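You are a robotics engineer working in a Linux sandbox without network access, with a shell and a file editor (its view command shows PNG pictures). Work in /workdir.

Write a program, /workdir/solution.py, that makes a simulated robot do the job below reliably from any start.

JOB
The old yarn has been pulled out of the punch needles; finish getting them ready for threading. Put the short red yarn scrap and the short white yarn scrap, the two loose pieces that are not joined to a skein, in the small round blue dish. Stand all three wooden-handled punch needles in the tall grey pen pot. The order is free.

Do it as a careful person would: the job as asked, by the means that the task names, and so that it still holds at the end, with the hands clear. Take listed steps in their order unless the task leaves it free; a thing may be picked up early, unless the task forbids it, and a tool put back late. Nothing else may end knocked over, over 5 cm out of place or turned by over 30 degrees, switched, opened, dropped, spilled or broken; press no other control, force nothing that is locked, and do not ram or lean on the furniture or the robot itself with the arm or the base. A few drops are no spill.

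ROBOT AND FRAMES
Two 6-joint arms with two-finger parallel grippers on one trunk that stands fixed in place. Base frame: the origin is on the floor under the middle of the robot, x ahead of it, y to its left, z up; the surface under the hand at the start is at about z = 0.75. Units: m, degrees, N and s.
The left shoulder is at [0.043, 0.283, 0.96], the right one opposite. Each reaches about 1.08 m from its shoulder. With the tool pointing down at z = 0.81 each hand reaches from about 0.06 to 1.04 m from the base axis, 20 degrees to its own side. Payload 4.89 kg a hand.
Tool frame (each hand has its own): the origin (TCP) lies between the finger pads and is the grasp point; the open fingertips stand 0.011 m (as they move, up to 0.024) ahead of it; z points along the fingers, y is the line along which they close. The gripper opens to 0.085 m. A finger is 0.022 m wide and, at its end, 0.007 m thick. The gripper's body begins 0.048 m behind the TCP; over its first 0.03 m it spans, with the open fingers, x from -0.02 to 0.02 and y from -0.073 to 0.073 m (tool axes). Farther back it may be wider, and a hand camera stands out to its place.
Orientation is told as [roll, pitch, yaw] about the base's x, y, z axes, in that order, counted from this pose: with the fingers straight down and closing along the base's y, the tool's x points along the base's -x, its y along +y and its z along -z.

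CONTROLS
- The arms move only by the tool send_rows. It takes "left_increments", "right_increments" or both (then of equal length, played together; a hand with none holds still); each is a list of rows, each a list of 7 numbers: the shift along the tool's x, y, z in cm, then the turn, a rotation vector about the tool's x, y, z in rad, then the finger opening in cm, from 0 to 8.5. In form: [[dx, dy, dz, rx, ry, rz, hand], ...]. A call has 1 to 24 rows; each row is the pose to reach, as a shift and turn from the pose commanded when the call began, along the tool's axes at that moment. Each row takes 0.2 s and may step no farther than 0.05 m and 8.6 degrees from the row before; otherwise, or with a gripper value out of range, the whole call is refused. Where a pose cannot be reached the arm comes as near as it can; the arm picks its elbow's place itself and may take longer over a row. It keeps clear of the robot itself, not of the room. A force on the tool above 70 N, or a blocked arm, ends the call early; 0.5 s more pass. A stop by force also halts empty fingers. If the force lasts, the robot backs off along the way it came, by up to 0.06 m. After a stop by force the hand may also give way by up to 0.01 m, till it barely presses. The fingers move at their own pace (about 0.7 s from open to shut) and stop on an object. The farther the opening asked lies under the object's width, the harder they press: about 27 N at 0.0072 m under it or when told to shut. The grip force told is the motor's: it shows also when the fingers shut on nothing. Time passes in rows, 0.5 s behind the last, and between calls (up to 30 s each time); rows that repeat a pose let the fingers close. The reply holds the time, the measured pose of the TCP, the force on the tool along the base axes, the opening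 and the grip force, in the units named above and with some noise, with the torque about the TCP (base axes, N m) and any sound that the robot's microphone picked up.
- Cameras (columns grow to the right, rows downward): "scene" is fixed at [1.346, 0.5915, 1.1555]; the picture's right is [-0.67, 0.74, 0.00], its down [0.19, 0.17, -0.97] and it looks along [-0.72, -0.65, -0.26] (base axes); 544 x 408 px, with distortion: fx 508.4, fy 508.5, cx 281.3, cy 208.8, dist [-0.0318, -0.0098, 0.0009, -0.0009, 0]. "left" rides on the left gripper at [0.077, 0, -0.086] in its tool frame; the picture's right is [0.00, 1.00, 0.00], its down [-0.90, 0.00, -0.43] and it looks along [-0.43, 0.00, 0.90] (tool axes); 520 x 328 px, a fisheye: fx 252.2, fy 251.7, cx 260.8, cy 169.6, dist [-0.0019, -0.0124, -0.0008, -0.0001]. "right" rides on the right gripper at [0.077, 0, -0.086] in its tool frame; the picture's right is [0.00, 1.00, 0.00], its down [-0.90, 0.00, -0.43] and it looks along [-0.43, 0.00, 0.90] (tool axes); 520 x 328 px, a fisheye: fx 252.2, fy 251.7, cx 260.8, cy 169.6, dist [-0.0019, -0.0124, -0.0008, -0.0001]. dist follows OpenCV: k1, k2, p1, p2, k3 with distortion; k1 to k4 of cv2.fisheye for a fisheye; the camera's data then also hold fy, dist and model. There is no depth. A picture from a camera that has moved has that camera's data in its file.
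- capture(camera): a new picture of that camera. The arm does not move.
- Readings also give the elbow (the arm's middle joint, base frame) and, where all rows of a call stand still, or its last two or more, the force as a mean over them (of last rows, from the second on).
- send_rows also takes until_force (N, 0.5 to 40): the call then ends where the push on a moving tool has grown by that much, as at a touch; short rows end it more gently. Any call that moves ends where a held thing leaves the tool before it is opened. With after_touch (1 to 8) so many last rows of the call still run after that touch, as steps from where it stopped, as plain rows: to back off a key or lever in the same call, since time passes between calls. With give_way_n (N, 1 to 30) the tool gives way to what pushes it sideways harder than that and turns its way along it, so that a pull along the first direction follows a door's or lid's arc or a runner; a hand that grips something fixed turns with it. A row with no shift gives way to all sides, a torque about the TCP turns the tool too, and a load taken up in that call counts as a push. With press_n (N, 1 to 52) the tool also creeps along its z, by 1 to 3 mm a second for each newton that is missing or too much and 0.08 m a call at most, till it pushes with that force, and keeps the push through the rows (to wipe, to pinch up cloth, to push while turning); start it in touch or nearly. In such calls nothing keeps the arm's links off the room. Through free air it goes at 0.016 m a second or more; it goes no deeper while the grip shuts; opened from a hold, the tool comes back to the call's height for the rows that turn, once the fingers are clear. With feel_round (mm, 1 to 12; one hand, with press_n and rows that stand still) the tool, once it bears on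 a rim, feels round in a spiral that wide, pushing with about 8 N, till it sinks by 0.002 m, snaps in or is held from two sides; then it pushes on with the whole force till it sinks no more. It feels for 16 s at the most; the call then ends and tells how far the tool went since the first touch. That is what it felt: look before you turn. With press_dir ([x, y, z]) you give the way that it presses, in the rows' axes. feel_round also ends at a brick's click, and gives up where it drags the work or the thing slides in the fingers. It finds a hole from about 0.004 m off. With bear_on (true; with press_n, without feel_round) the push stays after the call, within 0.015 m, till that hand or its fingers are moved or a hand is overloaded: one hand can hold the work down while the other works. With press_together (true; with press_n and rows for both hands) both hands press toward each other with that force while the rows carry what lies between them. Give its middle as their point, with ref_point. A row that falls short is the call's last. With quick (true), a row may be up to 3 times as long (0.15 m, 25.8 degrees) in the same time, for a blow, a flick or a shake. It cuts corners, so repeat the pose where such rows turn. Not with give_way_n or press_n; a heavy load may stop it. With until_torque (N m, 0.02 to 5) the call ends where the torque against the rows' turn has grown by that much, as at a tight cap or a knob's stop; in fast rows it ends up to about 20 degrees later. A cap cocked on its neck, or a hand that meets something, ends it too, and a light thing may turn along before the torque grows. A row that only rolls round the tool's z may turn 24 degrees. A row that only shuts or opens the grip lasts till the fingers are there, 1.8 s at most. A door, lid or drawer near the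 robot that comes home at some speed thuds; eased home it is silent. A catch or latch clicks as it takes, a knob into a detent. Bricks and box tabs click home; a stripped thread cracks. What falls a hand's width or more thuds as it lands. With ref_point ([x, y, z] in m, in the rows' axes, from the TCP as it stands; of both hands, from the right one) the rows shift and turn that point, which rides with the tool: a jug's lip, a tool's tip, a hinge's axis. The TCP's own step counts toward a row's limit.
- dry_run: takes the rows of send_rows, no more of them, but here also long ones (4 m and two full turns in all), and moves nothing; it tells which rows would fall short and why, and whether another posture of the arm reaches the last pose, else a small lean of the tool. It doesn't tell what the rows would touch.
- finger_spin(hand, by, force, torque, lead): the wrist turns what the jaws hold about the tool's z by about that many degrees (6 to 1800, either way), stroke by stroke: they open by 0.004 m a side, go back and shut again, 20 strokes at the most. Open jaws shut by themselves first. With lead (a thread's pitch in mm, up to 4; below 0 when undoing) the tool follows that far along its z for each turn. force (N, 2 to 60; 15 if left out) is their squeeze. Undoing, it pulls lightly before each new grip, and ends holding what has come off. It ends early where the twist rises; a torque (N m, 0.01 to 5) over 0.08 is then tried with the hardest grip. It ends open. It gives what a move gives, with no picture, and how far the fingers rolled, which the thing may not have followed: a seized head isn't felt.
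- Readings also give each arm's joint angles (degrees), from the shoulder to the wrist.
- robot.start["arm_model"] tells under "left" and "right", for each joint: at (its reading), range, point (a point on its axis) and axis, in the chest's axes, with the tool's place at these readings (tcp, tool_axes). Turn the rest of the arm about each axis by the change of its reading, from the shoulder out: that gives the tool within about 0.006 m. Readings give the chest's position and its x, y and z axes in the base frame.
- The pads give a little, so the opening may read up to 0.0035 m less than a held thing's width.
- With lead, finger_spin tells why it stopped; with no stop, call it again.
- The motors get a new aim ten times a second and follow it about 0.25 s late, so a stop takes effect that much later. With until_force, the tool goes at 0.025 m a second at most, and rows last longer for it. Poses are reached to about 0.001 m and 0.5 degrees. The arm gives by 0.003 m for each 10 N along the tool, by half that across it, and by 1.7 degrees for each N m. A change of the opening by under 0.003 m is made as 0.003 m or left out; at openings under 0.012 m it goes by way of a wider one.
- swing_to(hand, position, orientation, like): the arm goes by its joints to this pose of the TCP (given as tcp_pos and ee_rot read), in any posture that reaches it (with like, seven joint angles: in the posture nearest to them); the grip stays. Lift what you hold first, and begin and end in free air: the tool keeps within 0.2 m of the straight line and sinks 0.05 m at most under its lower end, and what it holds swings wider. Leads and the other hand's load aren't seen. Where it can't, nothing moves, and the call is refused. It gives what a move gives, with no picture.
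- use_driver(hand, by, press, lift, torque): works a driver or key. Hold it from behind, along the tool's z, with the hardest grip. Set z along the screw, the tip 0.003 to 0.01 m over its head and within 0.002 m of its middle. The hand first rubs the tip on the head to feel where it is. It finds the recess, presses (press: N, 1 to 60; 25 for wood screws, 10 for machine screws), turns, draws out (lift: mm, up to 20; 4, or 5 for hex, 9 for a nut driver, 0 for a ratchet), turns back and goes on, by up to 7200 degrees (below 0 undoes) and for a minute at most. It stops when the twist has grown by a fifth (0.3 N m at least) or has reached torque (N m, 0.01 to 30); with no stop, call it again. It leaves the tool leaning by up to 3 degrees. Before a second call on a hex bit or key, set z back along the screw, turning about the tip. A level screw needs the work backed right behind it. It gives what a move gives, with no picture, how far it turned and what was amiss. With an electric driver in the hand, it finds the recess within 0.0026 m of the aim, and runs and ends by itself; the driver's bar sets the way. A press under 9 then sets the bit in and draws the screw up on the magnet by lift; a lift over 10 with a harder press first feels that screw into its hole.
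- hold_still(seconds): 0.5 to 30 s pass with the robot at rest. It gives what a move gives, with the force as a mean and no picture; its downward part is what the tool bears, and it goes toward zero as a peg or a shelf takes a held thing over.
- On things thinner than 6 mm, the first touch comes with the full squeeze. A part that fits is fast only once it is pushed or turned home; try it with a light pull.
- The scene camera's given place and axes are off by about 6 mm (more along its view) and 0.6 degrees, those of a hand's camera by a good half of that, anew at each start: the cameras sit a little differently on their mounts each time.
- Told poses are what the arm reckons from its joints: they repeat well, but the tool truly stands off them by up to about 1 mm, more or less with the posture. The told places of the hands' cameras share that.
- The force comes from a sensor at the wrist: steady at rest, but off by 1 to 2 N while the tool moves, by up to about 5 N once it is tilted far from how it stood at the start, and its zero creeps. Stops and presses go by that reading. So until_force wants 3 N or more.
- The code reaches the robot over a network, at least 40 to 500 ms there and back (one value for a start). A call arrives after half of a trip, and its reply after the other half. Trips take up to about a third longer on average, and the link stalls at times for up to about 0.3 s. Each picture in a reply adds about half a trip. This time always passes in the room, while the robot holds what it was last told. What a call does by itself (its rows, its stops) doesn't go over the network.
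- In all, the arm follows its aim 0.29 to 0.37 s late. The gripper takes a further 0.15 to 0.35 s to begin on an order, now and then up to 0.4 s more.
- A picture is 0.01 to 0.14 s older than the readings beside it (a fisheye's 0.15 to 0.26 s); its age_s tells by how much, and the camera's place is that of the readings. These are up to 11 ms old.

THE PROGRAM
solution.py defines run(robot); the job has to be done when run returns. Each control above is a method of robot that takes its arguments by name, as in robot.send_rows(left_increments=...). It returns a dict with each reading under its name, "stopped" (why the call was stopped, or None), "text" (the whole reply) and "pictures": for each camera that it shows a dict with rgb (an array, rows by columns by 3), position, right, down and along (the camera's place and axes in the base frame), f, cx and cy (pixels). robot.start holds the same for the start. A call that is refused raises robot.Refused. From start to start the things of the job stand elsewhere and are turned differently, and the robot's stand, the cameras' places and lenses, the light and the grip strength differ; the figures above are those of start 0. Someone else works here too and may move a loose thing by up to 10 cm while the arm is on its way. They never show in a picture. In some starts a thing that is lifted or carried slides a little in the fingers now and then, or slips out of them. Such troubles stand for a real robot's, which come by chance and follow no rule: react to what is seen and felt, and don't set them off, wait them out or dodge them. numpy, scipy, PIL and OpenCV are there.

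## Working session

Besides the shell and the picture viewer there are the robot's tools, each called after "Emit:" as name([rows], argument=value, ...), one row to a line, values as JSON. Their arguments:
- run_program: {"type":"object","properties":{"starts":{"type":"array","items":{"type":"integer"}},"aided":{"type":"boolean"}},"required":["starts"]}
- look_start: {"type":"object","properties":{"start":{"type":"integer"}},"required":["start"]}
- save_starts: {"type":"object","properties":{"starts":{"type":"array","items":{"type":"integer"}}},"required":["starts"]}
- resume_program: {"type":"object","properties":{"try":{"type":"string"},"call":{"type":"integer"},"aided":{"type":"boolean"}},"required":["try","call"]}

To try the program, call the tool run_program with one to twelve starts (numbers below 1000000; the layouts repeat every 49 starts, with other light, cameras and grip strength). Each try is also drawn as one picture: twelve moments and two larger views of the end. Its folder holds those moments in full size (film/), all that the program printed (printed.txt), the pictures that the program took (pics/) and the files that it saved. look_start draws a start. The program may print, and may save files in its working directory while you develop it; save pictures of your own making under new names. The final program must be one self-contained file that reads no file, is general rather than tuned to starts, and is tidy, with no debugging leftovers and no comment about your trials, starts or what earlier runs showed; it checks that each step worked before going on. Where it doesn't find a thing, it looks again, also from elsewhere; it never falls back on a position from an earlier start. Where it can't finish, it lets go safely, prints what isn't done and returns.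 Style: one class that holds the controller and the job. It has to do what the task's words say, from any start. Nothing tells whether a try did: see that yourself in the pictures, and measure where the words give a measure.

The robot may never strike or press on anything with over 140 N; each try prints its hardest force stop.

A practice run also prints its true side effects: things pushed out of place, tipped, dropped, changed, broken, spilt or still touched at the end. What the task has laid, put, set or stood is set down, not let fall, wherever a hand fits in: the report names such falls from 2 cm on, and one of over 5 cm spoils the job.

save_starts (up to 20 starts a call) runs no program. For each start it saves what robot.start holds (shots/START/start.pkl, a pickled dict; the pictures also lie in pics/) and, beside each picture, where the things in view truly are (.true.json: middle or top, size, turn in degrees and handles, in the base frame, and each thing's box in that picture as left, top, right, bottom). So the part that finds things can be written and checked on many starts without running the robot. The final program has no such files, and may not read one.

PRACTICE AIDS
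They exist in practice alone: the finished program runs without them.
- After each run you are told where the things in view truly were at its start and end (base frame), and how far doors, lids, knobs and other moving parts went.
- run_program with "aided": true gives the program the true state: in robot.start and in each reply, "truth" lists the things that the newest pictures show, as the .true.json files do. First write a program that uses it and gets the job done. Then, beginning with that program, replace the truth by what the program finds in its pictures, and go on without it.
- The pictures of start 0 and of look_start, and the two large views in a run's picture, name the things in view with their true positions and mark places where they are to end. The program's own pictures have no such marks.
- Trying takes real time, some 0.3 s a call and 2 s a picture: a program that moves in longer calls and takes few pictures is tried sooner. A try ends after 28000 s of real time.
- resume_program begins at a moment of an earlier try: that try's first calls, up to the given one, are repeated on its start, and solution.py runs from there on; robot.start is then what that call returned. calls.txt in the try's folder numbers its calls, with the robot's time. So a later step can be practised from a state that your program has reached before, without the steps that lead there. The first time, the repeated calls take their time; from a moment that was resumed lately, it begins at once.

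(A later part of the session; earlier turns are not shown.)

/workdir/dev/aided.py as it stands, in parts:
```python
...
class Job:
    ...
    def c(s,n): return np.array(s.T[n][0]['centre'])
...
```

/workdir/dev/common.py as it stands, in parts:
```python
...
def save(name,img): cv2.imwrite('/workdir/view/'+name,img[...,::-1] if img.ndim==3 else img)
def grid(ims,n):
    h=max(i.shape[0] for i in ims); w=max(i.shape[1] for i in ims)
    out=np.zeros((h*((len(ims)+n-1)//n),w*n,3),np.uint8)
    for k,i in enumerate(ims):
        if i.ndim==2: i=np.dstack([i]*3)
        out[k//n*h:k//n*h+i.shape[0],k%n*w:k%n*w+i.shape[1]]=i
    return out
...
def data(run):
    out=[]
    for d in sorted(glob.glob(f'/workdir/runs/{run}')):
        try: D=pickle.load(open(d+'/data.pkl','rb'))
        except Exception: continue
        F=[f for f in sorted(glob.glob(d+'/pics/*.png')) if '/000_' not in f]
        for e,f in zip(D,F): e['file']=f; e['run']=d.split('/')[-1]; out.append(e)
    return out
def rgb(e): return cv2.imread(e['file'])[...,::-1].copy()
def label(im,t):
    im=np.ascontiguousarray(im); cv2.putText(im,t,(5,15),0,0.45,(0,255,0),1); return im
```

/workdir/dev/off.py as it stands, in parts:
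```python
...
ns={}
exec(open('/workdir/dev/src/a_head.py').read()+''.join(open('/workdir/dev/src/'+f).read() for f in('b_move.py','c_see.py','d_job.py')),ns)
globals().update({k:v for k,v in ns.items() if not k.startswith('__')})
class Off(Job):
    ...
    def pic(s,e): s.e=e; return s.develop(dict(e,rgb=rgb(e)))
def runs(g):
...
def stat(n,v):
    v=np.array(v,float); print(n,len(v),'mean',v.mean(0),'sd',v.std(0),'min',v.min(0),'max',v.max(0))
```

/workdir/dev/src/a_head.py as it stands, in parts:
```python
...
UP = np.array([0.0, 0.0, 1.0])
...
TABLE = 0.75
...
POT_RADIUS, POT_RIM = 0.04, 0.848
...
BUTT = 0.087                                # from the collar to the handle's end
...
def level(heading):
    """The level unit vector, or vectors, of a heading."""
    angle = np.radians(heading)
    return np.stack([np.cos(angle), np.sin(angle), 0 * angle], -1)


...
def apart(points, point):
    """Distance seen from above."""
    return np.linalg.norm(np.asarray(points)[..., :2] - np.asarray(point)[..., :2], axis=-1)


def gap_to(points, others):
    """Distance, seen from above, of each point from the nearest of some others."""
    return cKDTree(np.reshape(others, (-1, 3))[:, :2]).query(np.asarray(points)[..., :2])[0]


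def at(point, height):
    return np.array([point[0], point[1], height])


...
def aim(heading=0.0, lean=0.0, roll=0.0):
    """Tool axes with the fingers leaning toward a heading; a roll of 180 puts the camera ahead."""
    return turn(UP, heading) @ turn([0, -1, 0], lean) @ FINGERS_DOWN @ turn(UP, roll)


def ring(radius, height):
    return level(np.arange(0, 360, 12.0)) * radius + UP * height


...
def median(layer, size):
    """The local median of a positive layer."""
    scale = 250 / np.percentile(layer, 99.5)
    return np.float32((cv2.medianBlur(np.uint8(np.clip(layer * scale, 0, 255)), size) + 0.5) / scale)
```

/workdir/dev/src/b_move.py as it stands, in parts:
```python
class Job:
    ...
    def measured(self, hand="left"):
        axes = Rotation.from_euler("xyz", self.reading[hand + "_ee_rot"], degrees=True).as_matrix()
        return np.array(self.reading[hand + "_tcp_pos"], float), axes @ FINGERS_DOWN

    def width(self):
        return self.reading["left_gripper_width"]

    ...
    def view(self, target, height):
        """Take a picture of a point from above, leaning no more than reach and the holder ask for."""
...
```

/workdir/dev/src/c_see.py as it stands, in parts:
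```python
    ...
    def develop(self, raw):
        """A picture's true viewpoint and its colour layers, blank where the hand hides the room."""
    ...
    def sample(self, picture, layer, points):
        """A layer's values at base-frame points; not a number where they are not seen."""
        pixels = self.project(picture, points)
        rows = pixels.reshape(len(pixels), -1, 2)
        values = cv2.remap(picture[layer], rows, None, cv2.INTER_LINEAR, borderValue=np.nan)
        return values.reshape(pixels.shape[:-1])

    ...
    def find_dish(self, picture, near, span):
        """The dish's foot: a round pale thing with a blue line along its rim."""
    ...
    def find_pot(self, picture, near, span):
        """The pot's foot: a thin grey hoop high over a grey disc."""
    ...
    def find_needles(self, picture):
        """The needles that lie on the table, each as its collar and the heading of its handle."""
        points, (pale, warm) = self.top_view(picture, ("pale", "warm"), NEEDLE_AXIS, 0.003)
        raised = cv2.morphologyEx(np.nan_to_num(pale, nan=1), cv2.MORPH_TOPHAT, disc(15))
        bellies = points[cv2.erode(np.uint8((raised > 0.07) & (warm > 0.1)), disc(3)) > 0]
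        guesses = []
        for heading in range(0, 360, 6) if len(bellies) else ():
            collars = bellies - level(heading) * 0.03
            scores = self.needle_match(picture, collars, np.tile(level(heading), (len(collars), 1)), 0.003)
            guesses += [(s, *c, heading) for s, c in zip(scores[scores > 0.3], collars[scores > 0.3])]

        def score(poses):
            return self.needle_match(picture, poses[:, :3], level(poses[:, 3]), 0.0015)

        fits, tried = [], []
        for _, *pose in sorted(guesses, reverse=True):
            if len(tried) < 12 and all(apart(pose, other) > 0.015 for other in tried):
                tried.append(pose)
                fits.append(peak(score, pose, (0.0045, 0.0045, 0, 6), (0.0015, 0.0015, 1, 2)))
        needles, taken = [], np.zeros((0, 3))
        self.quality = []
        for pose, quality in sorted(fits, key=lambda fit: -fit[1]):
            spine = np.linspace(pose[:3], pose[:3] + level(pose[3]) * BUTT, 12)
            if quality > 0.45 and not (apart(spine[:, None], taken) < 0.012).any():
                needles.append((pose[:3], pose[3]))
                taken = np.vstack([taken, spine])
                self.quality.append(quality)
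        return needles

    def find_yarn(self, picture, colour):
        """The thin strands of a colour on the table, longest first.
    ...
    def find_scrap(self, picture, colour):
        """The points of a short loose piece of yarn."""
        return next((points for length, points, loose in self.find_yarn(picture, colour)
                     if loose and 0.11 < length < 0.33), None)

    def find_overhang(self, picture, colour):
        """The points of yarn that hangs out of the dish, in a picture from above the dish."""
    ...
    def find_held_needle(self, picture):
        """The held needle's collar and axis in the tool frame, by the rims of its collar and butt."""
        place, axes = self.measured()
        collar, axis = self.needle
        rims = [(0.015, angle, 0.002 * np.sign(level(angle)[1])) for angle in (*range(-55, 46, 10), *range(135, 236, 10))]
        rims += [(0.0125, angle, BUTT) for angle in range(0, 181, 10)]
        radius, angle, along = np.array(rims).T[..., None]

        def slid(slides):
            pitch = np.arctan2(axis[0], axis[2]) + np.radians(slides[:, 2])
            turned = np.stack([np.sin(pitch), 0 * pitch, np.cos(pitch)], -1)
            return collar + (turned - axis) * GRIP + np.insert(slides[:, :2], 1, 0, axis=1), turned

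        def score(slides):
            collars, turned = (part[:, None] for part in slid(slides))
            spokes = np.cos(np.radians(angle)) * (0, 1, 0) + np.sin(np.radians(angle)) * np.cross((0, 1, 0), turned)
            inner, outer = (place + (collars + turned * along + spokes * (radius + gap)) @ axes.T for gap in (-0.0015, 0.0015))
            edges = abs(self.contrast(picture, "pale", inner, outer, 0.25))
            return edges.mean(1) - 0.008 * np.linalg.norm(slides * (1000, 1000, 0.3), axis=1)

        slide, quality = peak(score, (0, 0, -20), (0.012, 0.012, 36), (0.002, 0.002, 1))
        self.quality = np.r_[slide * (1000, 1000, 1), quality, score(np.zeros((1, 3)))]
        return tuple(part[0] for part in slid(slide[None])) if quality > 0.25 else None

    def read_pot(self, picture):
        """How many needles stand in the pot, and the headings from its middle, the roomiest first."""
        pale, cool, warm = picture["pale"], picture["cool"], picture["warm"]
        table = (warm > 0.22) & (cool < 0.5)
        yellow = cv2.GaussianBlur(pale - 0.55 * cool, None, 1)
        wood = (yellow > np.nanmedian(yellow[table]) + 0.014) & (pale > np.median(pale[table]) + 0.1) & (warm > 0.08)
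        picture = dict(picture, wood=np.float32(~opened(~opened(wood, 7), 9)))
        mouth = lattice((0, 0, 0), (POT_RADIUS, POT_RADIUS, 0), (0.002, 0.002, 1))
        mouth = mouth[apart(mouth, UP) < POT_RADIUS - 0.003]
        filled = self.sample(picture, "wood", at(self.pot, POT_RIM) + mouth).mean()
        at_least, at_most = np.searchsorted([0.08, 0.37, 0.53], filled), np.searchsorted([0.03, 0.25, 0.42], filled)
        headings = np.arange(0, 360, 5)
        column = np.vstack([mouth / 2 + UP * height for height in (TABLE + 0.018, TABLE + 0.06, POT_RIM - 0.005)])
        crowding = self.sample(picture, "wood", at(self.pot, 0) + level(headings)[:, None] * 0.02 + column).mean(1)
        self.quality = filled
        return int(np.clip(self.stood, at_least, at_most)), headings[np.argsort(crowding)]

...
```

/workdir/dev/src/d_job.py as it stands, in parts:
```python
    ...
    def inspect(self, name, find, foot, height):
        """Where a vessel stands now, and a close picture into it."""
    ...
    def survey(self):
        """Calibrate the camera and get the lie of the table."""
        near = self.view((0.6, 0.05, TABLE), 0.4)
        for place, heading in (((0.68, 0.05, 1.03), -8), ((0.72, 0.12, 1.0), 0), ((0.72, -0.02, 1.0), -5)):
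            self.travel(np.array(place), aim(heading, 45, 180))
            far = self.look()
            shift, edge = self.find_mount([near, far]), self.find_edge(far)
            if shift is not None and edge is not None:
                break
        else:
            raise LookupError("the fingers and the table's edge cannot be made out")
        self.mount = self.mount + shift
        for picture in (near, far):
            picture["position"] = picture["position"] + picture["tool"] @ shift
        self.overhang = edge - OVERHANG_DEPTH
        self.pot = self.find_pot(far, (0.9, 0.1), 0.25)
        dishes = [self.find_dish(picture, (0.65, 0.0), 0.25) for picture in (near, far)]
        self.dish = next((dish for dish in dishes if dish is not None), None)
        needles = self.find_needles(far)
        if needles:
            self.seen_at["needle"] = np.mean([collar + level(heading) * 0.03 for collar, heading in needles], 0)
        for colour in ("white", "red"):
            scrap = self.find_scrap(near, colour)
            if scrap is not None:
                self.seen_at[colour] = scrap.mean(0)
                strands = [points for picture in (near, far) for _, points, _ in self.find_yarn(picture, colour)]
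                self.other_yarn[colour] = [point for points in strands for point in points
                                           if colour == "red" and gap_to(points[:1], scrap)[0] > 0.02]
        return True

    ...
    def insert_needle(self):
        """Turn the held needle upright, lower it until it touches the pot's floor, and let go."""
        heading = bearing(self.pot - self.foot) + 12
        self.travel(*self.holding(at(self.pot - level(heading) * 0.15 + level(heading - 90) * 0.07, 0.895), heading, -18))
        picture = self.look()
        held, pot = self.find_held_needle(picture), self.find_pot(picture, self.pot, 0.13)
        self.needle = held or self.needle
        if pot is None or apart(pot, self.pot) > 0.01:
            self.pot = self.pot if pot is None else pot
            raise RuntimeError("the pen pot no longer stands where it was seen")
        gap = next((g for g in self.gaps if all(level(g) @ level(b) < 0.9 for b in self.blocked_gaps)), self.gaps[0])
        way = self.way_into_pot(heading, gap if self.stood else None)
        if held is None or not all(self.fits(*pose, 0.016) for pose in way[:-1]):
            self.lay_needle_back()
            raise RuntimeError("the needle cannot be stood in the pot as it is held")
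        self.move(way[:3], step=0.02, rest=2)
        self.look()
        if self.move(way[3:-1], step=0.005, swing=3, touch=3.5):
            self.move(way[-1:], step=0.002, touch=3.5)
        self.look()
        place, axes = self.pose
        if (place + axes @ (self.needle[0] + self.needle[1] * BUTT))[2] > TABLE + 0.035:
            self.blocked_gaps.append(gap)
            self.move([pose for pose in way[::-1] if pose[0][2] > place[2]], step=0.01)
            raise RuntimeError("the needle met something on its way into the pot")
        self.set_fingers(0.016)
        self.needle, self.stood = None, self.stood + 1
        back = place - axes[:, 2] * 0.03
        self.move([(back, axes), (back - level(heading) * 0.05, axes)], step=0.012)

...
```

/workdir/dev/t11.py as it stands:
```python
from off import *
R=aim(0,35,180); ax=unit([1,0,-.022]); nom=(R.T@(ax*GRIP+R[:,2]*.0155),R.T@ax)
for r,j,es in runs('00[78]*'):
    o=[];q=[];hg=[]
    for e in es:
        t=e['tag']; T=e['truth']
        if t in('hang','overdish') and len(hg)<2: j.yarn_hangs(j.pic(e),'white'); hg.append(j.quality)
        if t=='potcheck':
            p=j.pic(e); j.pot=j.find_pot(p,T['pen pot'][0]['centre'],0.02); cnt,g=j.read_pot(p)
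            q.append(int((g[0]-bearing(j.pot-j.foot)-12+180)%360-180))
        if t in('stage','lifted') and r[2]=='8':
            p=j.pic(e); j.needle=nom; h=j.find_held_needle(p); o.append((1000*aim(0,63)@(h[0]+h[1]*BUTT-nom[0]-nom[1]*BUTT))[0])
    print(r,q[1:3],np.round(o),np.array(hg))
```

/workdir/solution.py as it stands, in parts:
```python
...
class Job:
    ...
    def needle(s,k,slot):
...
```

```bash
cd /workdir/dev; cat > t7.py <<'E'
from off import *
S={}
for r,j,es in runs(sys.argv[1]):
    near,far=j.pic(es[0]),j.pic(es[1])
    sc=j.find_scrap(near,'red')
    if sc is not None:
        j.other_yarn['red']=[q for p in(near,far) for _,P,_ in j.find_yarn(p,'red') if np.median(gap_to(P,sc))>0.02 for q in P]
    for e in es:
        t=e['tag']; T=e['truth']
        if t not in('survey','edge','scrap','scrapclose','dishcheck','needles'): continue
        p=j.pic(e)
        if t=='dishcheck':
            d=T['dish for yarn ends'][0]['centre']; j.dish=j.find_dish(p,d,0.13)
            S.setdefault('dish',[]).append([*(j.dish-d)[:2]*1000,*j.quality])
        for c in('red','white'):
            y=T[c+' yarn scrap'][0]; t0=time.time(); F=j.find_yarn(p,c); hit=False; S.setdefault('time',[]).append([time.time()-t0])
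            if t=='dishcheck':
                o=j.find_overhang(p,c)
                if o is not None: print('overhang',r,e['file'][-12:],c,len(o),o.mean(0)-j.dish)
            for L,P,free in F:
                true=y['centre'][2]<0.757 and apart(P.mean(0),y['centre'])<0.07
                if true:
                    hit=True
                    if t in('survey','scrap') and (L<0.17 or not free): print('part',r,t,e['file'][-12:],c,round(L,3),free)
                    S.setdefault(c+t,[]).append([L*100,free])
                elif free and L>0.07: print('false',r,t,e['file'][-12:],c,round(L,3),P.mean(0))
            if not hit and t in('survey','scrap') and y['centre'][2]<0.757 and not(c=='white' and e is not es[3] and t=='scrap'): print('miss',r,t,e['file'][-12:],c)
for k,v in sorted(S.items()): stat(k,v)
E
(python t7.py '007*' > o1.txt 2>&1 &) ; python t7.py '008*' > o2.txt 2>&1; cat o1.txt o2.txt
```

```text
part 007_start12 survey 008_left.png white 0.179 False
part 007_start19 survey 008_left.png white 0.109 False
part 007_start24 survey 008_left.png white 0.097 False
false 007_start5 needles 064_left.png white 0.087 [0.74 0.21 0.75]
dish 24 mean [-0.19  0.03  1.    0.94] sd [0.88 0.69 0.   0.05] min [-2.   -1.    1.    0.84] max [1.67 1.67 1.   1.  ]
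reddishcheck 8 mean [21.87  0.38] sd [2.89 0.48] min [16.34  0.  ] max [25.02  1.  ]
redscrap 16 mean [23.89  1.  ] sd [0.2 0. ] min [23.54  1.  ] max [24.26  1.  ]
redscrapclose 16 mean [23.96  0.5 ] sd [0.17 0.5 ] min [23.71  0.  ] max [24.28  1.  ]
redsurvey 16 mean [23.75  1.  ] sd [1.04 0.  ] min [19.84  1.  ] max [24.42  1.  ]
time 160 mean [0.52] sd [0.2] min [0.24] max [0.91]
whitedishcheck 9 mean [20.86  0.33] sd [6.58 0.47] min [8.93 0.  ] max [27.23  1.  ]
whitescrap 8 mean [25.71  1.  ] sd [0.71 0.  ] min [24.59  1.  ] max [26.9  1. ]
whitescrapclose 8 mean [25.53  0.  ] sd [0.29 0.  ] min [25.27  0.  ] max [25.96  0.  ]
whitesurvey 16 mean [21.61  0.81] sd [4.78 0.39] min [9.7 0. ] max [25.88  1.  ]
false 008_start53 needles 065_left.png white 0.165 [0.86 0.18 0.75]
part 008_start62 survey 005_left.png white 0.159 False
overhang 008_start62 010_left.png white 1047 [-0.16 -0.02  0.  ]
false 008_start65 needles 064_left.png white 0.103 [0.75 0.18 0.75]
part 008_start70 survey 005_left.png white 0.26 False
false 008_start70 needles 065_left.png white 0.14 [0.9  0.18 0.75]
part 008_start75 survey 005_left.png white 0.249 False
part 008_start78 survey 005_left.png white 0.252 False
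dish 36 mean [-0.38  0.08  1.    0.95] sd [0.84 0.61 0.   0.07] min [-1.67 -1.    1.    0.74] max [1. 1. 1. 1.]
reddishcheck 12 mean [22.69  0.58] sd [2.76 0.49] min [14.21  0.  ] max [24.41  1.  ]
rededge 3 mean [3.82 0.  ] sd [1.09 0.  ] min [2.3 0. ] max [4.78 0.  ]
redscrap 24 mean [23.85  1.  ] sd [0.19 0.  ] min [23.49  1.  ] max [24.14  1.  ]
redscrapclose 24 mean [23.99  0.38] sd [0.3  0.48] min [23.46  0.  ] max [24.81  1.  ]
redsurvey 12 mean [24.07  1.  ] sd [0.16 0.  ] min [23.77  1.  ] max [24.3  1. ]
time 240 mean [0.51] sd [0.19] min [0.24] max [0.92]
whitedishcheck 13 mean [21.47  0.31] sd [7.07 0.46] min [8.86 0.  ] max [27.79  1.  ]
whitescrap 12 mean [26.18  1.  ] sd [0.88 0.  ] min [24.42  1.  ] max [27.4  1. ]
whitescrapclose 12 mean [25.61  0.  ] sd [0.41 0.  ] min [24.84  0.  ] max [26.28  0.  ]
whitesurvey 12 mean [23.96  0.67] sd [2.53 0.47] min [15.88  0.  ] max [25.96  1.  ]
```

```bash
cd /workdir/dev; python - <<'E'
import re
def sub(f,a,b,n=1):
    s=open('src/'+f).read(); assert s.count(a)>=1,(f,a); open('src/'+f,'w').write(s.replace(a,b))
sub('d_job.py','near = self.view((0.6, 0.05, TABLE), 0.4)','near = self.view((0.55, 0.05, TABLE), 0.4)')
sub('d_job.py','gap_to(points[:1], scrap)[0] > 0.02','np.median(gap_to(points, scrap)) > 0.02')
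sub('d_job.py','''                strands = [points for picture in (near, far) for _, points, _ in self.find_yarn(picture, colour)]
                self.other_yarn[colour] = [point for points in strands for point in points
                                           if colour == "red" and np.median(gap_to(points, scrap)) > 0.02]
''','''        if scrap is not None:
            strands = [points for picture in (near, far) for _, points, _ in self.find_yarn(picture, "red")
                       if np.median(gap_to(points, scrap)) > 0.02]
            self.other_yarn["red"] = [point for points in strands for point in points]
''')
sub('d_job.py','''        self.needle = held or self.needle
''','''        if held and np.linalg.norm(butt_of(*held) - butt_of(*self.needle)) > 0.012:
            self.needle = held
''')
sub('d_job.py','''        collar, axis = self.needle
        axes = aim(heading, np.degrees(np.arctan2(axis[0], axis[2])) + slant)
        return butt - axes @ (collar + axis * BUTT), axes
''','''        axis = self.needle[1]
        axes = aim(heading, np.degrees(np.arctan2(axis[0], axis[2])) + slant)
        return butt - axes @ butt_of(*self.needle), axes
''')
sub('d_job.py','(place + axes @ (self.needle[0] + self.needle[1] * BUTT))[2]','(place + axes @ butt_of(*self.needle))[2]')
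sub('a_head.py','''def ring(radius''','''def butt_of(collar, axis):
    return collar + axis * BUTT


def ring(radius''')
sub('c_see.py','''        column = np.vstack([mouth / 2 + UP * height for height in (TABLE + 0.018, TABLE + 0.06, POT_RIM - 0.005)])
        crowding = self.sample(picture, "wood", at(self.pot, 0) + level(headings)[:, None] * 0.02 + column).mean(1)
''','''        crowding = sum(self.sample(picture, "wood", at(self.pot, height) + level(headings)[:, None] * 0.02 + mouth / 2).mean(1) ** 2
                       for height in (TABLE + 0.018, TABLE + 0.06, POT_RIM - 0.005))
''')
E
cat > wrap.py <<'E'


import pickle, inspect, time
np.set_printoptions(precision=4, suppress=True)
class Dev(Job):
    def __init__(s, robot):
        super().__init__(robot); s.data=[]; s.T={}; s.note(robot.start.get('truth',[]),'start'); s.log=[]
    def note(s,truth,tag):
        for n in set(t['name'] for t in truth):
            new=[t for t in truth if t['name']==n]
            if n=='punch needle':
                new=sorted({t['size'][0]:t for t in s.T.get(n,[])+new}.values(),key=lambda t:t['size'][0])
            for a,b in zip(s.T.get(n,[]),new):
                d=np.subtract(b['centre'],a['centre'])
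                if n!='yarn skein' and np.linalg.norm(d)>0.004 and abs(d[2])<0.002 and b['centre'][2]<0.805: print('MOVED',n,a['centre'],b['centre'],a.get('yaw'),b.get('yaw'),'t',s.reading['t'],len(s.data),tag)
            s.T[n]=new
    def look(s):
        r=s.robot.capture(camera='left'); p=r['pictures']['left']
        tag='/'.join(f.function for f in inspect.stack(0)[1:5] if f.function not in('view','look','repeat','run','inspect','<module>'))
        s.note(r.get('truth',[]),tag)
        s.data.append(dict({k:v for k,v in p.items() if k!='rgb'},tag=tag,truth=dict(s.T),pose=s.measured(),width=s.width(),hand='left',mount=s.mount,needle=s.needle,pot=s.pot,dish=s.dish,stood=s.stood,t=s.reading['t']))
        return s.develop(p)
    def move(s,*a,**k):
        try: return super().move(*a,**k)
        finally:
            r=s.reading; s.log.append((inspect.stack(0)[1].function,{k:v for k,v in r.items() if k not in('pictures','text','truth')}))
            ex=[(k,r[k]) for k in r if k not in s.robot.start and not any(w in k for w in('mean force','joints allow','stops so far','stopped in','hardest press'))]
            if ex: print('t',r['t'],ex)
def run(robot):
    j=Dev(robot)
    try: j.run()
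    finally: pickle.dump(j.data,open('data.pkl','wb')); pickle.dump(j.log,open('log.pkl','wb'))
E
cat > build.sh <<'E'
#!/bin/bash
cd /workdir/dev; cat src/a_head.py src/b_move.py src/c_see.py src/d_job.py "$@" > /workdir/solution.py; python -c "import ast;ast.parse(open('/workdir/solution.py').read())"
E
chmod +x build.sh; tail -c 100 src/a_head.py | xxd | tail -1; ./build.sh wrap.py; python t11.py
```

```text
007_start0 [-81, -76] [] [1. 1.]
007_start12 [-95, -80] [] [1. 1.]
007_start19 [-83, -83] [] [1. 1.]
007_start24 [98, -86] [] [1. 1.]
007_start3 [-84, -79] [] [1. 1.]
007_start5 [] [] [1. 1.]
007_start7 [] [] [1. 1.]
007_start8 [] [] [1. 1.]
008_start50 [-80, -80] [4. 4. 3. 4. 4. 5.] [1. 1.]
008_start53 [89, -75] [1. 6. 4. 1. 2. 9.] [1. 1.]
008_start56 [-80, -80] [2. 2. 3. 2. 2. 1.] [1. 1.]
008_start60 [-82, -82] [ 1. -0.  3.  3.  3.  3.] [1. 1.]
008_start62 [-85, -75] [ 2.  1.  3.  2.  1. 11.] [1. 1.]
008_start63 [-81, -76] [1. 7. 3. 4. 2. 2.] [1. 1.]
008_start65 [84, -80] [4. 3. 3. 2. 2. 1.] [1. 1.]
008_start70 [-91, -81] [3. 6. 2. 6. 3. 5.] [1.   0.73]
008_start71 [-85, -85] [2. 2. 3. 2. 0. 0.] [1. 1.]
008_start75 [-76, -81] [4. 5. 4. 3. 4. 4.] [1. 1.]
008_start76 [-81, -81] [1. 1. 2. 1. 2. 2.] [1. 1.]
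008_start78 [76, -73] [4. 3. 4. 3. 2. 2.] [1. 1.]bash: xxd: command not found
```

Emit:
run_program(starts=[98,100], aided=true)

```text
start 98: the program ran to its end; ended at 289 s after 113 calls; force stops 0; side effects: none; picture: runs/009_start98/film.png
truly, at the start (base frame, m): white yarn scrap middle [0.492, -0.001, 0.753]; dish for yarn ends middle [0.709, 0.067, 0.773], turned 134.0 degrees; red yarn scrap middle [0.502, 0.116, 0.753]; punch needle middle [0.901, -0.017, 0.764], turned 171.0 degrees; pen pot middle [1.048, 0.145, 0.799], turned 12.0 degrees; punch needle middle [0.899, 0.014, 0.764], turned 168.0 degrees; punch needle middle [0.892, 0.049, 0.764], turned 170.0 degrees; yarn skein middle [0.664, 0.4, 0.79], turned 90.0 degrees; red yarn middle [0.695, 0.211, 0.753]
truly, at the end (base frame, m): white yarn scrap middle [0.711, 0.068, 0.768]; dish for yarn ends middle [0.709, 0.067, 0.773], turned 134.0 degrees; red yarn scrap middle [0.705, 0.072, 0.762]; punch needle middle [1.041, 0.165, 0.819], turned 178.0 degrees; pen pot middle [1.046, 0.147, 0.799], turned 12.0 degrees; punch needle middle [1.044, 0.127, 0.821], turned -168.0 degrees; punch needle middle [1.039, 0.146, 0.813], turned -177.0 degrees; red yarn middle [0.695, 0.211, 0.753]; yarn skein middle [0.664, 0.4, 0.79], turned 90.0 degrees
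truly, parts that move: phone holder's jaw slides from 0 (shut) to 20 (open) mm: -0 at the start, -0 to -0 on the way, -0 at the end
Done: scraps in the dish, needles in the pen pot.

start 100: the program ran to its end; ended at 317 s after 133 calls; force stops 0; side effects: none; picture: runs/009_start100/film.png
truly, at the start (base frame, m): white yarn scrap middle [0.392, -0.051, 0.753]; dish for yarn ends middle [0.573, -0.042, 0.773], turned 46.0 degrees; red yarn scrap middle [0.402, 0.066, 0.753]; punch needle middle [0.801, -0.067, 0.764], turned 171.0 degrees; pen pot middle [0.789, 0.153, 0.799], turned -34.0 degrees; punch needle middle [0.799, -0.036, 0.764], turned 168.0 degrees; punch needle middle [0.792, -0.001, 0.764], turned 170.0 degrees; yarn skein middle [0.564, 0.35, 0.79], turned 90.0 degrees; red yarn middle [0.595, 0.161, 0.753]; yarn skein middle [0.689, 0.38, 0.79], turned 90.0 degrees
truly, at the end (base frame, m): white yarn scrap middle [0.569, -0.044, 0.765]; dish for yarn ends middle [0.573, -0.042, 0.773], turned 46.0 degrees; red yarn scrap middle [0.572, -0.042, 0.766]; punch needle middle [0.781, 0.133, 0.819], turned 169.0 degrees; pen pot middle [0.788, 0.152, 0.799], turned -34.0 degrees; punch needle middle [0.786, 0.171, 0.82], turned 172.0 degrees; punch needle middle [0.78, 0.152, 0.812], turned 174.0 degrees; yarn skein middle [0.564, 0.35, 0.79], turned 90.0 degrees; red yarn middle [0.595, 0.161, 0.753]; yarn skein middle [0.689, 0.38, 0.79], turned 90.0 degrees
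truly, parts that move: phone holder's jaw slides from 0 (shut) to 20 (open) mm: -0 at the start, -0 to -0 on the way, -0 at the end
Trying again: the needle no longer lies where it was seen
Trying again: the needle no longer lies where it was seen
Done: scraps in the dish, needles in the pen pot.
```

```bash
cd /workdir/dev; cat > t12.py <<'E'
from off import *
for r,j,es in runs(sys.argv[1]):
    ims=[]
    for e in es:
        t=e['tag']
        if 'confirm' in t:
            p=j.pic(e); N=j.find_needles(p); print(r,e['file'][-12:],e['t'],t,[(c[:2].round(3).tolist(),round(h,1)) for c,h in N],np.array(j.quality)); ims.append(label(rgb(e),e['file'][-12:]))
    save('a.png',grid(ims,3))
E
python t12.py 009_start100
```

```text
009_start100 072_left.png 119.7 confirm_needle/take_needle/stand_needle [([0.768, 0.003], np.float64(349.1)), ([0.775, -0.032], np.float64(348.2)), ([0.774, -0.063], np.float64(350.4))] [0.87 0.81 0.78]
009_start100 097_left.png 165.5 confirm_needle/take_needle/stand_needle [([0.773, -0.031], np.float64(347.3)), ([0.772, -0.063], np.float64(350.0))] [0.87 0.86]
009_start100 120_left.png 211.3 confirm_needle/take_needle/stand_needle [([0.772, -0.063], np.float64(350.4))] [0.91]
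009_start100 147_left.png 266.3 confirm_needle/take_needle/stand_needle [] []
009_start100 158_left.png 296.6 confirm_needle/take_needle/stand_needle [] []
```

View /workdir/view/a.png

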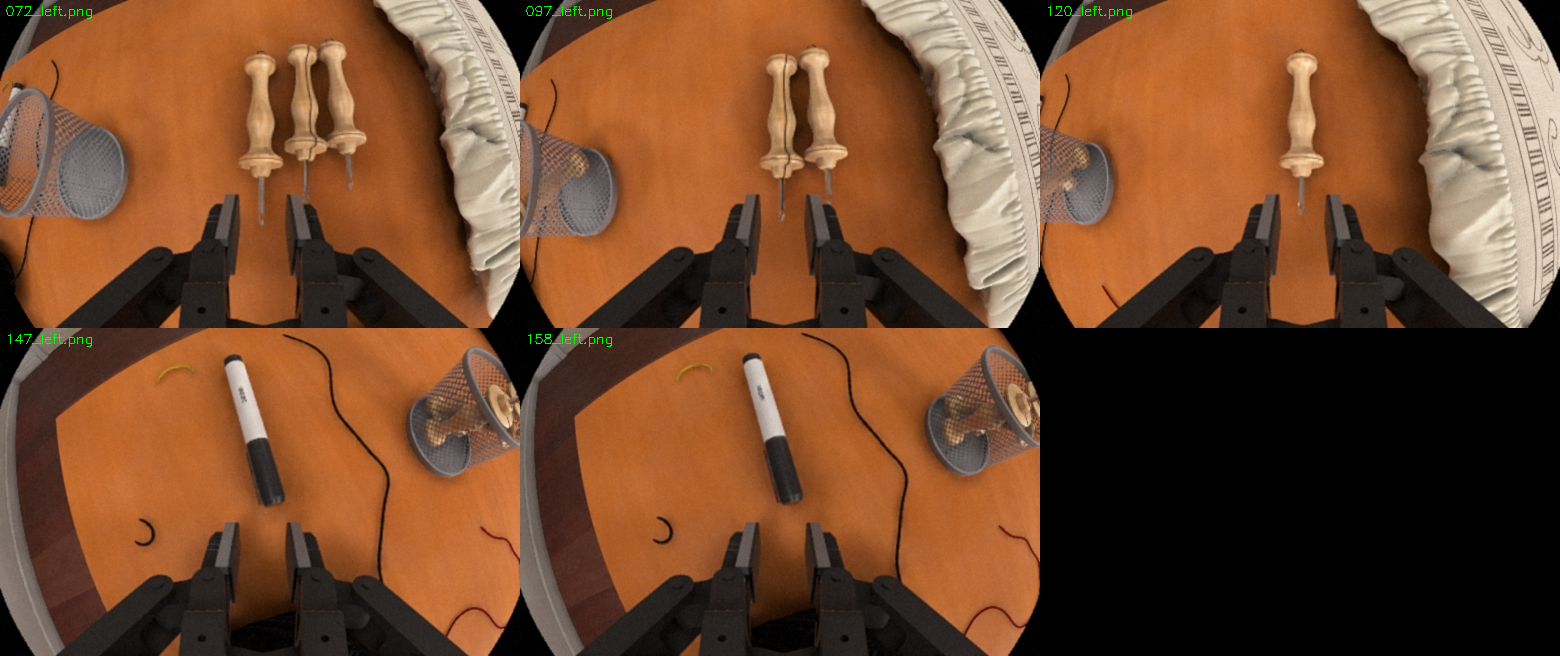

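```bash
cd /workdir/dev; cat > t12.py <<'E'
from off import *
S={}
for r,j,es in runs(sys.argv[1]):
    for e in es:
        t=e['tag']
        if e['width']<0.01: continue
        p=j.pic(e); N=j.find_needles(p)
        for (c,h),q in zip(N,j.quality):
            sp=np.linspace(c,c+level(h)*.082,20)
            f=[q]+[np.nanmedian(j.sample(p,l,sp)) for l in('pale','cool','warm')]+[np.nanpercentile(j.sample(p,'warm',sp),25), np.linalg.norm(c-p['position'])]
            ok=any(apart(c+level(h)*.03,n['centre'])<.015 and n['centre'][2]<.77 for n in e['truth']['punch needle'])
            if ok: S.setdefault('ok',[]).append(f)
            else: print(r,e['file'][-12:],t,c,round(h),np.array(f), round(apart(c,e['truth']['pen pot'][0]['centre']),3))
for k,v in S.items(): stat(k,v)
E
sed -i 's/if quality > 0.45 and not (apart(spine/if quality > 0.35 and not (apart(spine/' src/c_see.py
(python t12.py '00[79]*' > o1.txt 2>&1 &) ; python t12.py '008*' > o2.txt 2>&1; sleep 5; cat o1.txt o2.txt
```

```text
007_start0 108_left.png potcheck [1.09 0.22 0.76] 216 [ 0.37  0.84  0.69  0.13 -0.    0.33] 0.085
007_start0 128_left.png potcheck [1.09 0.22 0.76] 214 [ 0.37  0.83  0.66  0.13 -0.    0.33] 0.085
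007_start12 005_left.png survey [0.69 0.35 0.76] 90 [0.42 0.52 0.27 0.25 0.23 0.55] 0.342
007_start12 109_left.png potcheck [1.01 0.22 0.76] 214 [ 0.37  0.83  0.73  0.07 -0.02  0.32] 0.079
007_start19 008_left.png survey [0.6  0.43 0.76] -1 [0.49 0.59 0.29 0.3  0.29 0.56] 0.549
007_start19 106_left.png potcheck [1.08 0.16 0.76] 206 [0.39 0.84 0.76 0.07 0.04 0.33] 0.074
007_start19 126_left.png potcheck [1.08 0.16 0.76] 205 [0.39 0.83 0.71 0.09 0.04 0.33] 0.074
007_start24 106_left.png potcheck [1.07 0.02 0.76] 199 [ 0.4   0.81  0.73  0.05 -0.03  0.33] 0.087
007_start24 126_left.png potcheck [1.05 0.01 0.76] 196 [ 0.37  0.86  0.84  0.02 -0.04  0.32] 0.072
007_start8 059_left.png dishcheck [ 0.87 -0.    0.76] 169 [0.46 0.84 0.64 0.2  0.18 0.41] 0.137
009_start100 142_left.png stand_needle [0.82 0.33 0.76] 333 [0.46 0.89 0.85 0.05 0.04 0.44] 0.182
009_start100 154_left.png stand_needle [0.81 0.33 0.76] 333 [0.47 0.89 0.84 0.05 0.04 0.44] 0.181
009_start100 165_left.png stand_needle [0.81 0.33 0.76] 331 [0.44 0.87 0.83 0.05 0.04 0.45] 0.184
ok 176 mean [0.76 0.81 0.61 0.2  0.19 0.27] sd [0.12 0.04 0.06 0.02 0.02 0.08] min [0.36 0.73 0.5  0.16 0.15 0.17] max [0.93 0.99 0.82 0.24 0.23 0.46]
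008_start50 005_left.png survey [0.5  0.47 0.76] 10 [0.35 0.59 0.32 0.28 0.25 0.58] 0.543
008_start50 108_left.png potcheck [0.99 0.22 0.76] 213 [ 0.36  0.82  0.72  0.09 -0.02  0.34] 0.083
008_start50 128_left.png potcheck [0.98 0.22 0.76] 211 [ 0.38  0.84  0.8   0.04 -0.04  0.33] 0.077
008_start56 005_left.png survey [0.68 0.4  0.76] 266 [0.36 0.57 0.3  0.27 0.27 0.53] 0.428
008_start56 107_left.png potcheck [1.07 0.2  0.76] 205 [ 0.36  0.85  0.77  0.06 -0.07  0.35] 0.08
008_start60 033_left.png dishcheck [ 0.98 -0.05  0.76] 169 [0.4  0.8  0.58 0.22 0.2  0.35] 0.148
008_start60 107_left.png potcheck [1.08 0.15 0.76] 212 [ 0.4   0.84  0.74  0.07 -0.03  0.34] 0.085
008_start60 127_left.png potcheck [1.09 0.15 0.76] 211 [ 0.39  0.84  0.73  0.08 -0.03  0.34] 0.085
008_start62 108_left.png potcheck [1.   0.12 0.76] 215 [ 0.42  0.91  0.86  0.05 -0.03  0.31] 0.072
008_start62 128_left.png potcheck [1.   0.12 0.76] 216 [ 0.43  0.93  0.92  0.01 -0.04  0.31] 0.07
008_start63 059_left.png dishcheck [ 0.88 -0.04  0.76] 348 [0.54 0.78 0.56 0.22 0.2  0.33] 0.23
008_start63 108_left.png potcheck [1.05 0.21 0.76] 214 [ 0.4   0.86  0.76  0.07 -0.01  0.31] 0.064
008_start63 128_left.png potcheck [1.05 0.2  0.76] 214 [ 0.4   0.86  0.73  0.08 -0.02  0.31] 0.064
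008_start70 005_left.png survey [0.62 0.43 0.76] 359 [0.39 0.57 0.28 0.29 0.28 0.54] 0.454
008_start70 128_left.png potcheck [0.89 0.05 0.76] 12 [0.36 0.82 0.68 0.18 0.07 0.29] 0.056
008_start71 107_left.png potcheck [0.99 0.23 0.76] 210 [ 0.35  0.84  0.74  0.08 -0.03  0.31] 0.078
008_start71 127_left.png potcheck [0.98 0.23 0.76] 210 [0.39 0.82 0.69 0.13 0.02 0.31] 0.076
008_start75 005_left.png survey [0.73 0.32 0.76] 81 [0.39 0.54 0.27 0.27 0.27 0.49] 0.391
008_start75 107_left.png potcheck [1.06 0.12 0.76] 210 [ 0.42  0.89  0.9  -0.01 -0.06  0.32] 0.076
008_start75 127_left.png potcheck [1.06 0.11 0.76] 211 [ 0.39  0.88  0.88  0.   -0.06  0.32] 0.075
008_start75 127_left.png potcheck [0.99 0.03 0.76] 333 [ 0.37  0.87  0.72  0.12 -0.01  0.29] 0.034
008_start78 063_left.png potcheck [ 0.98 -0.1   0.76] 170 [0.36 0.79 0.58 0.21 0.18 0.35] 0.207
008_start78 087_left.png potcheck [ 0.98 -0.1   0.76] 168 [0.37 0.78 0.57 0.21 0.19 0.35] 0.208
008_start78 108_left.png potcheck [1.04 0.17 0.76] 215 [ 0.39  0.92  0.87  0.02 -0.06  0.31] 0.073
008_start78 128_left.png potcheck [1.03 0.17 0.76] 215 [ 0.38  0.94  0.95 -0.01 -0.07  0.3 ] 0.071
ok 225 mean [0.75 0.81 0.61 0.2  0.19 0.28] sd [0.12 0.03 0.05 0.02 0.02 0.09] min [0.45 0.72 0.51 0.16 0.15 0.17] max [0.92 0.97 0.76 0.25 0.24 0.46]
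```

```bash
cd /workdir/dev; cat > ed.py <<'E'
def sub(f,a,b):
    f='/workdir/dev/src/'+{'a':'a_head.py','b':'b_move.py','c':'c_see.py','d':'d_job.py'}[f]
    s=open(f).read(); assert s.count(a)==1,(f,s.count(a),a); open(f,'w').write(s.replace(a,b))
E
python - <<'E'
from ed import *
sub('c','''            if quality > 0.35 and not (apart(spine[:, None], taken) < 0.012).any():
''','''            wooden = (self.sample(picture, "warm", spine) > 0.12) & (self.sample(picture, "pale", spine) > 0.65)
            if quality > 0.45 and wooden.mean() > 0.7 and gap_to(spine, taken).min() > 0.012:
''')
E
cat > t13.py <<'E'
from off import *
ims=[]
for r,j,es in runs(sys.argv[1]):
    for e in es:
        t=e['tag']
        if t.startswith('insert'):
            p=j.pic(e); f=j.find_pot(p,e['pot'],0.1); q=j.quality;  f2=j.find_pot(p,e['pot'],0.005); print(r,e['file'][-12:],e['t'],t,None if f is None else (f-e['pot'])*1000,np.array(q),np.array(j.quality)); ims.append(label(rgb(e),e['file'][-12:]))
save('a.png',grid(ims[:9],3))
E
python t13.py '009*'
```

```text
009_start100 080_left.png 134.4 insert_needle/stand_needle [-1.67  2.22  0.  ] [0.81 0.67] [0.81 0.67]
009_start100 082_left.png 138.3 insert_needle/stand_needle None [0.08 0.  ] [0.11 0.  ]
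009_start100 086_left.png 145.4 insert_needle/stand_needle None [0.1 0. ] [-0.07  0.15]
009_start100 104_left.png 180.3 insert_needle/stand_needle [-1.67  2.5   0.  ] [0.85 0.64] [0.85 0.64]
009_start100 106_left.png 184.3 insert_needle/stand_needle None [0.09 0.  ] [0.07 0.  ]
009_start100 110_left.png 191.1 insert_needle/stand_needle None [0.05 0.07] [-0.08  0.22]
009_start100 128_left.png 226.1 insert_needle/stand_needle [-1.67  1.67  0.  ] [0.77 0.58] [0.77 0.58]
009_start100 130_left.png 230.0 insert_needle/stand_needle None [0.04 0.  ] [0.03 0.  ]
009_start100 133_left.png 236.5 insert_needle/stand_needle None [0.06 0.08] [-0.12  0.16]
009_start98 081_left.png 153.1 insert_needle/stand_needle [-3.06 -1.67  0.  ] [0.45 0.63] [0.45 0.63]
009_start98 083_left.png 157.6 insert_needle/stand_needle None [0.05 0.  ] [-0.01  0.  ]
009_start98 087_left.png 165.9 insert_needle/stand_needle None [-0.01  0.2 ] [-0.03  0.19]
009_start98 105_left.png 204.2 insert_needle/stand_needle [-3.06 -1.67  0.  ] [0.48 0.63] [0.48 0.63]
009_start98 107_left.png 208.7 insert_needle/stand_needle None [0.05 0.  ] [-0.01  0.  ]
009_start98 111_left.png 216.6 insert_needle/stand_needle None [0.08 0.02] [-0.04  0.22]
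009_start98 128_left.png 254.3 insert_needle/stand_needle [-3.06 -2.22  0.  ] [0.57 0.61] [0.57 0.61]
009_start98 131_left.png 258.8 insert_needle/stand_needle None [0.01 0.  ] [-0.03  0.  ]
009_start98 134_left.png 266.4 insert_needle/stand_needle None [0.04 0.07] [-0.07  0.19]
```

View /workdir/view/a.png

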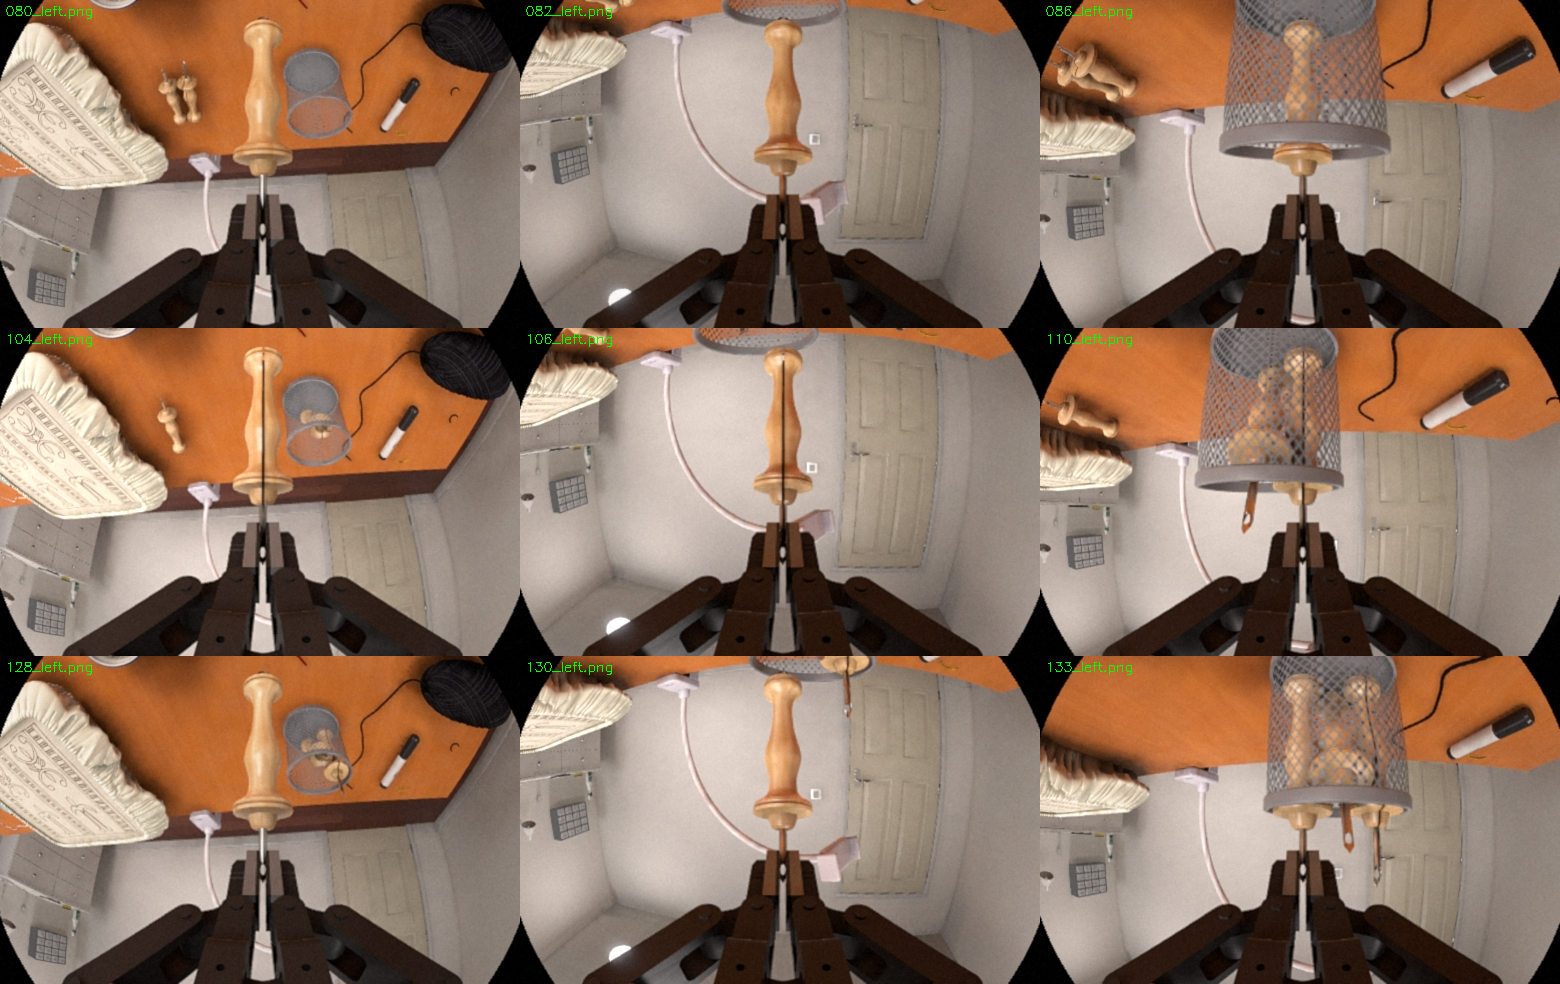

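```bash
cd /workdir/dev; cat > t13.py <<'E'
from off import *
ims=[]
for r,j,es in runs(sys.argv[1]):
    for e in es:
        t=e['tag']
        if t.startswith('insert'):
            p=j.pic(e); c,a=j.needle=e['needle']; P,R=e['pose']
            w=j.sample(p,'warm',P+np.linspace(c,c+a*.08,41)@R.T); h=j.find_held_needle(p)
            print(r,e['file'][-12:],np.percentile(w,[0,5,10,25,50,75]),j.quality,h and (R@(butt_of(*h)-butt_of(c,a))*1000).round())
E
python t13.py '009*'
```

```text
009_start100 080_left.png [0.2  0.2  0.2  0.22 0.24 0.25] [ 1.33 -2.89 -2.22  0.55  0.42] [ 2. -0.  0.]
009_start100 082_left.png [0.24 0.24 0.25 0.25 0.26 0.26] [ 0.44 -0.22 -1.    0.64  0.6 ] [ 2. -0.  0.]
009_start100 086_left.png [0.02 0.02 0.05 0.13 0.18 0.22] [ 1.11 -0.89 -2.    0.46  0.4 ] [ 3. -0.  0.]
009_start100 104_left.png [0.15 0.16 0.17 0.22 0.26 0.29] [ 2.   -4.89 -2.67  0.58  0.46] [ 1. -0.  1.]
009_start100 106_left.png [0.23 0.25 0.26 0.27 0.28 0.28] [ 0.44 -0.44 -0.89  0.59  0.56] [ 1. -0.  0.]
009_start100 110_left.png [0.02 0.03 0.04 0.06 0.13 0.14] [-0.22 -0.22 -0.56  0.3   0.27] [ 1. -0.  0.]
009_start100 128_left.png [0.18 0.19 0.19 0.2  0.22 0.24] [ 3.56 -4.44 -2.89  0.61  0.57] [ 0. -0. -0.]
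009_start100 130_left.png [0.21 0.22 0.22 0.23 0.23 0.24] [ 2.44 -1.33 -1.33  0.58  0.45] [ 1. -0. -1.]
009_start100 133_left.png [0.02 0.02 0.07 0.15 0.17 0.18] [ 0.67  0.22 -0.44  0.32  0.31] [ 1. -0. -1.]
009_start98 081_left.png [0.19 0.2  0.2  0.21 0.23 0.24] [ 0.   -0.44 -2.11  0.36  0.19] [ 4. -0. -1.]
009_start98 083_left.png [0.2  0.22 0.22 0.23 0.24 0.25] [-0.44 -0.44 -1.56  0.64  0.38] [ 3. -0.  2.]
009_start98 087_left.png [-0.01 -0.    0.01  0.06  0.08  0.14] [-0.22 -1.33 -2.    0.39  0.22] [ 3. -0.  1.]
009_start98 105_left.png [0.19 0.2  0.2  0.21 0.25 0.26] [ 0.22 -0.44 -2.22  0.37  0.24] [ 4. -0. -1.]
009_start98 107_left.png [0.21 0.22 0.23 0.24 0.26 0.27] [-0.44 -0.44 -1.56  0.58  0.37] [ 3. -0.  2.]
009_start98 111_left.png [-0.01 -0.    0.01  0.05  0.08  0.11] [-0.44 -0.44 -1.78  0.23  0.13] None
009_start98 128_left.png [0.17 0.18 0.19 0.19 0.21 0.22] [ 2.67 -2.89 -3.56  0.46  0.29] [ 3. -0. -1.]
009_start98 131_left.png [0.2  0.2  0.21 0.22 0.23 0.24] [ 0.89  0.   -1.44  0.6   0.51] [ 3. -0.  0.]
009_start98 134_left.png [0.01 0.02 0.02 0.07 0.11 0.13] [ 0.    0.   -1.22  0.3   0.25] [ 3. -0.  0.]
```

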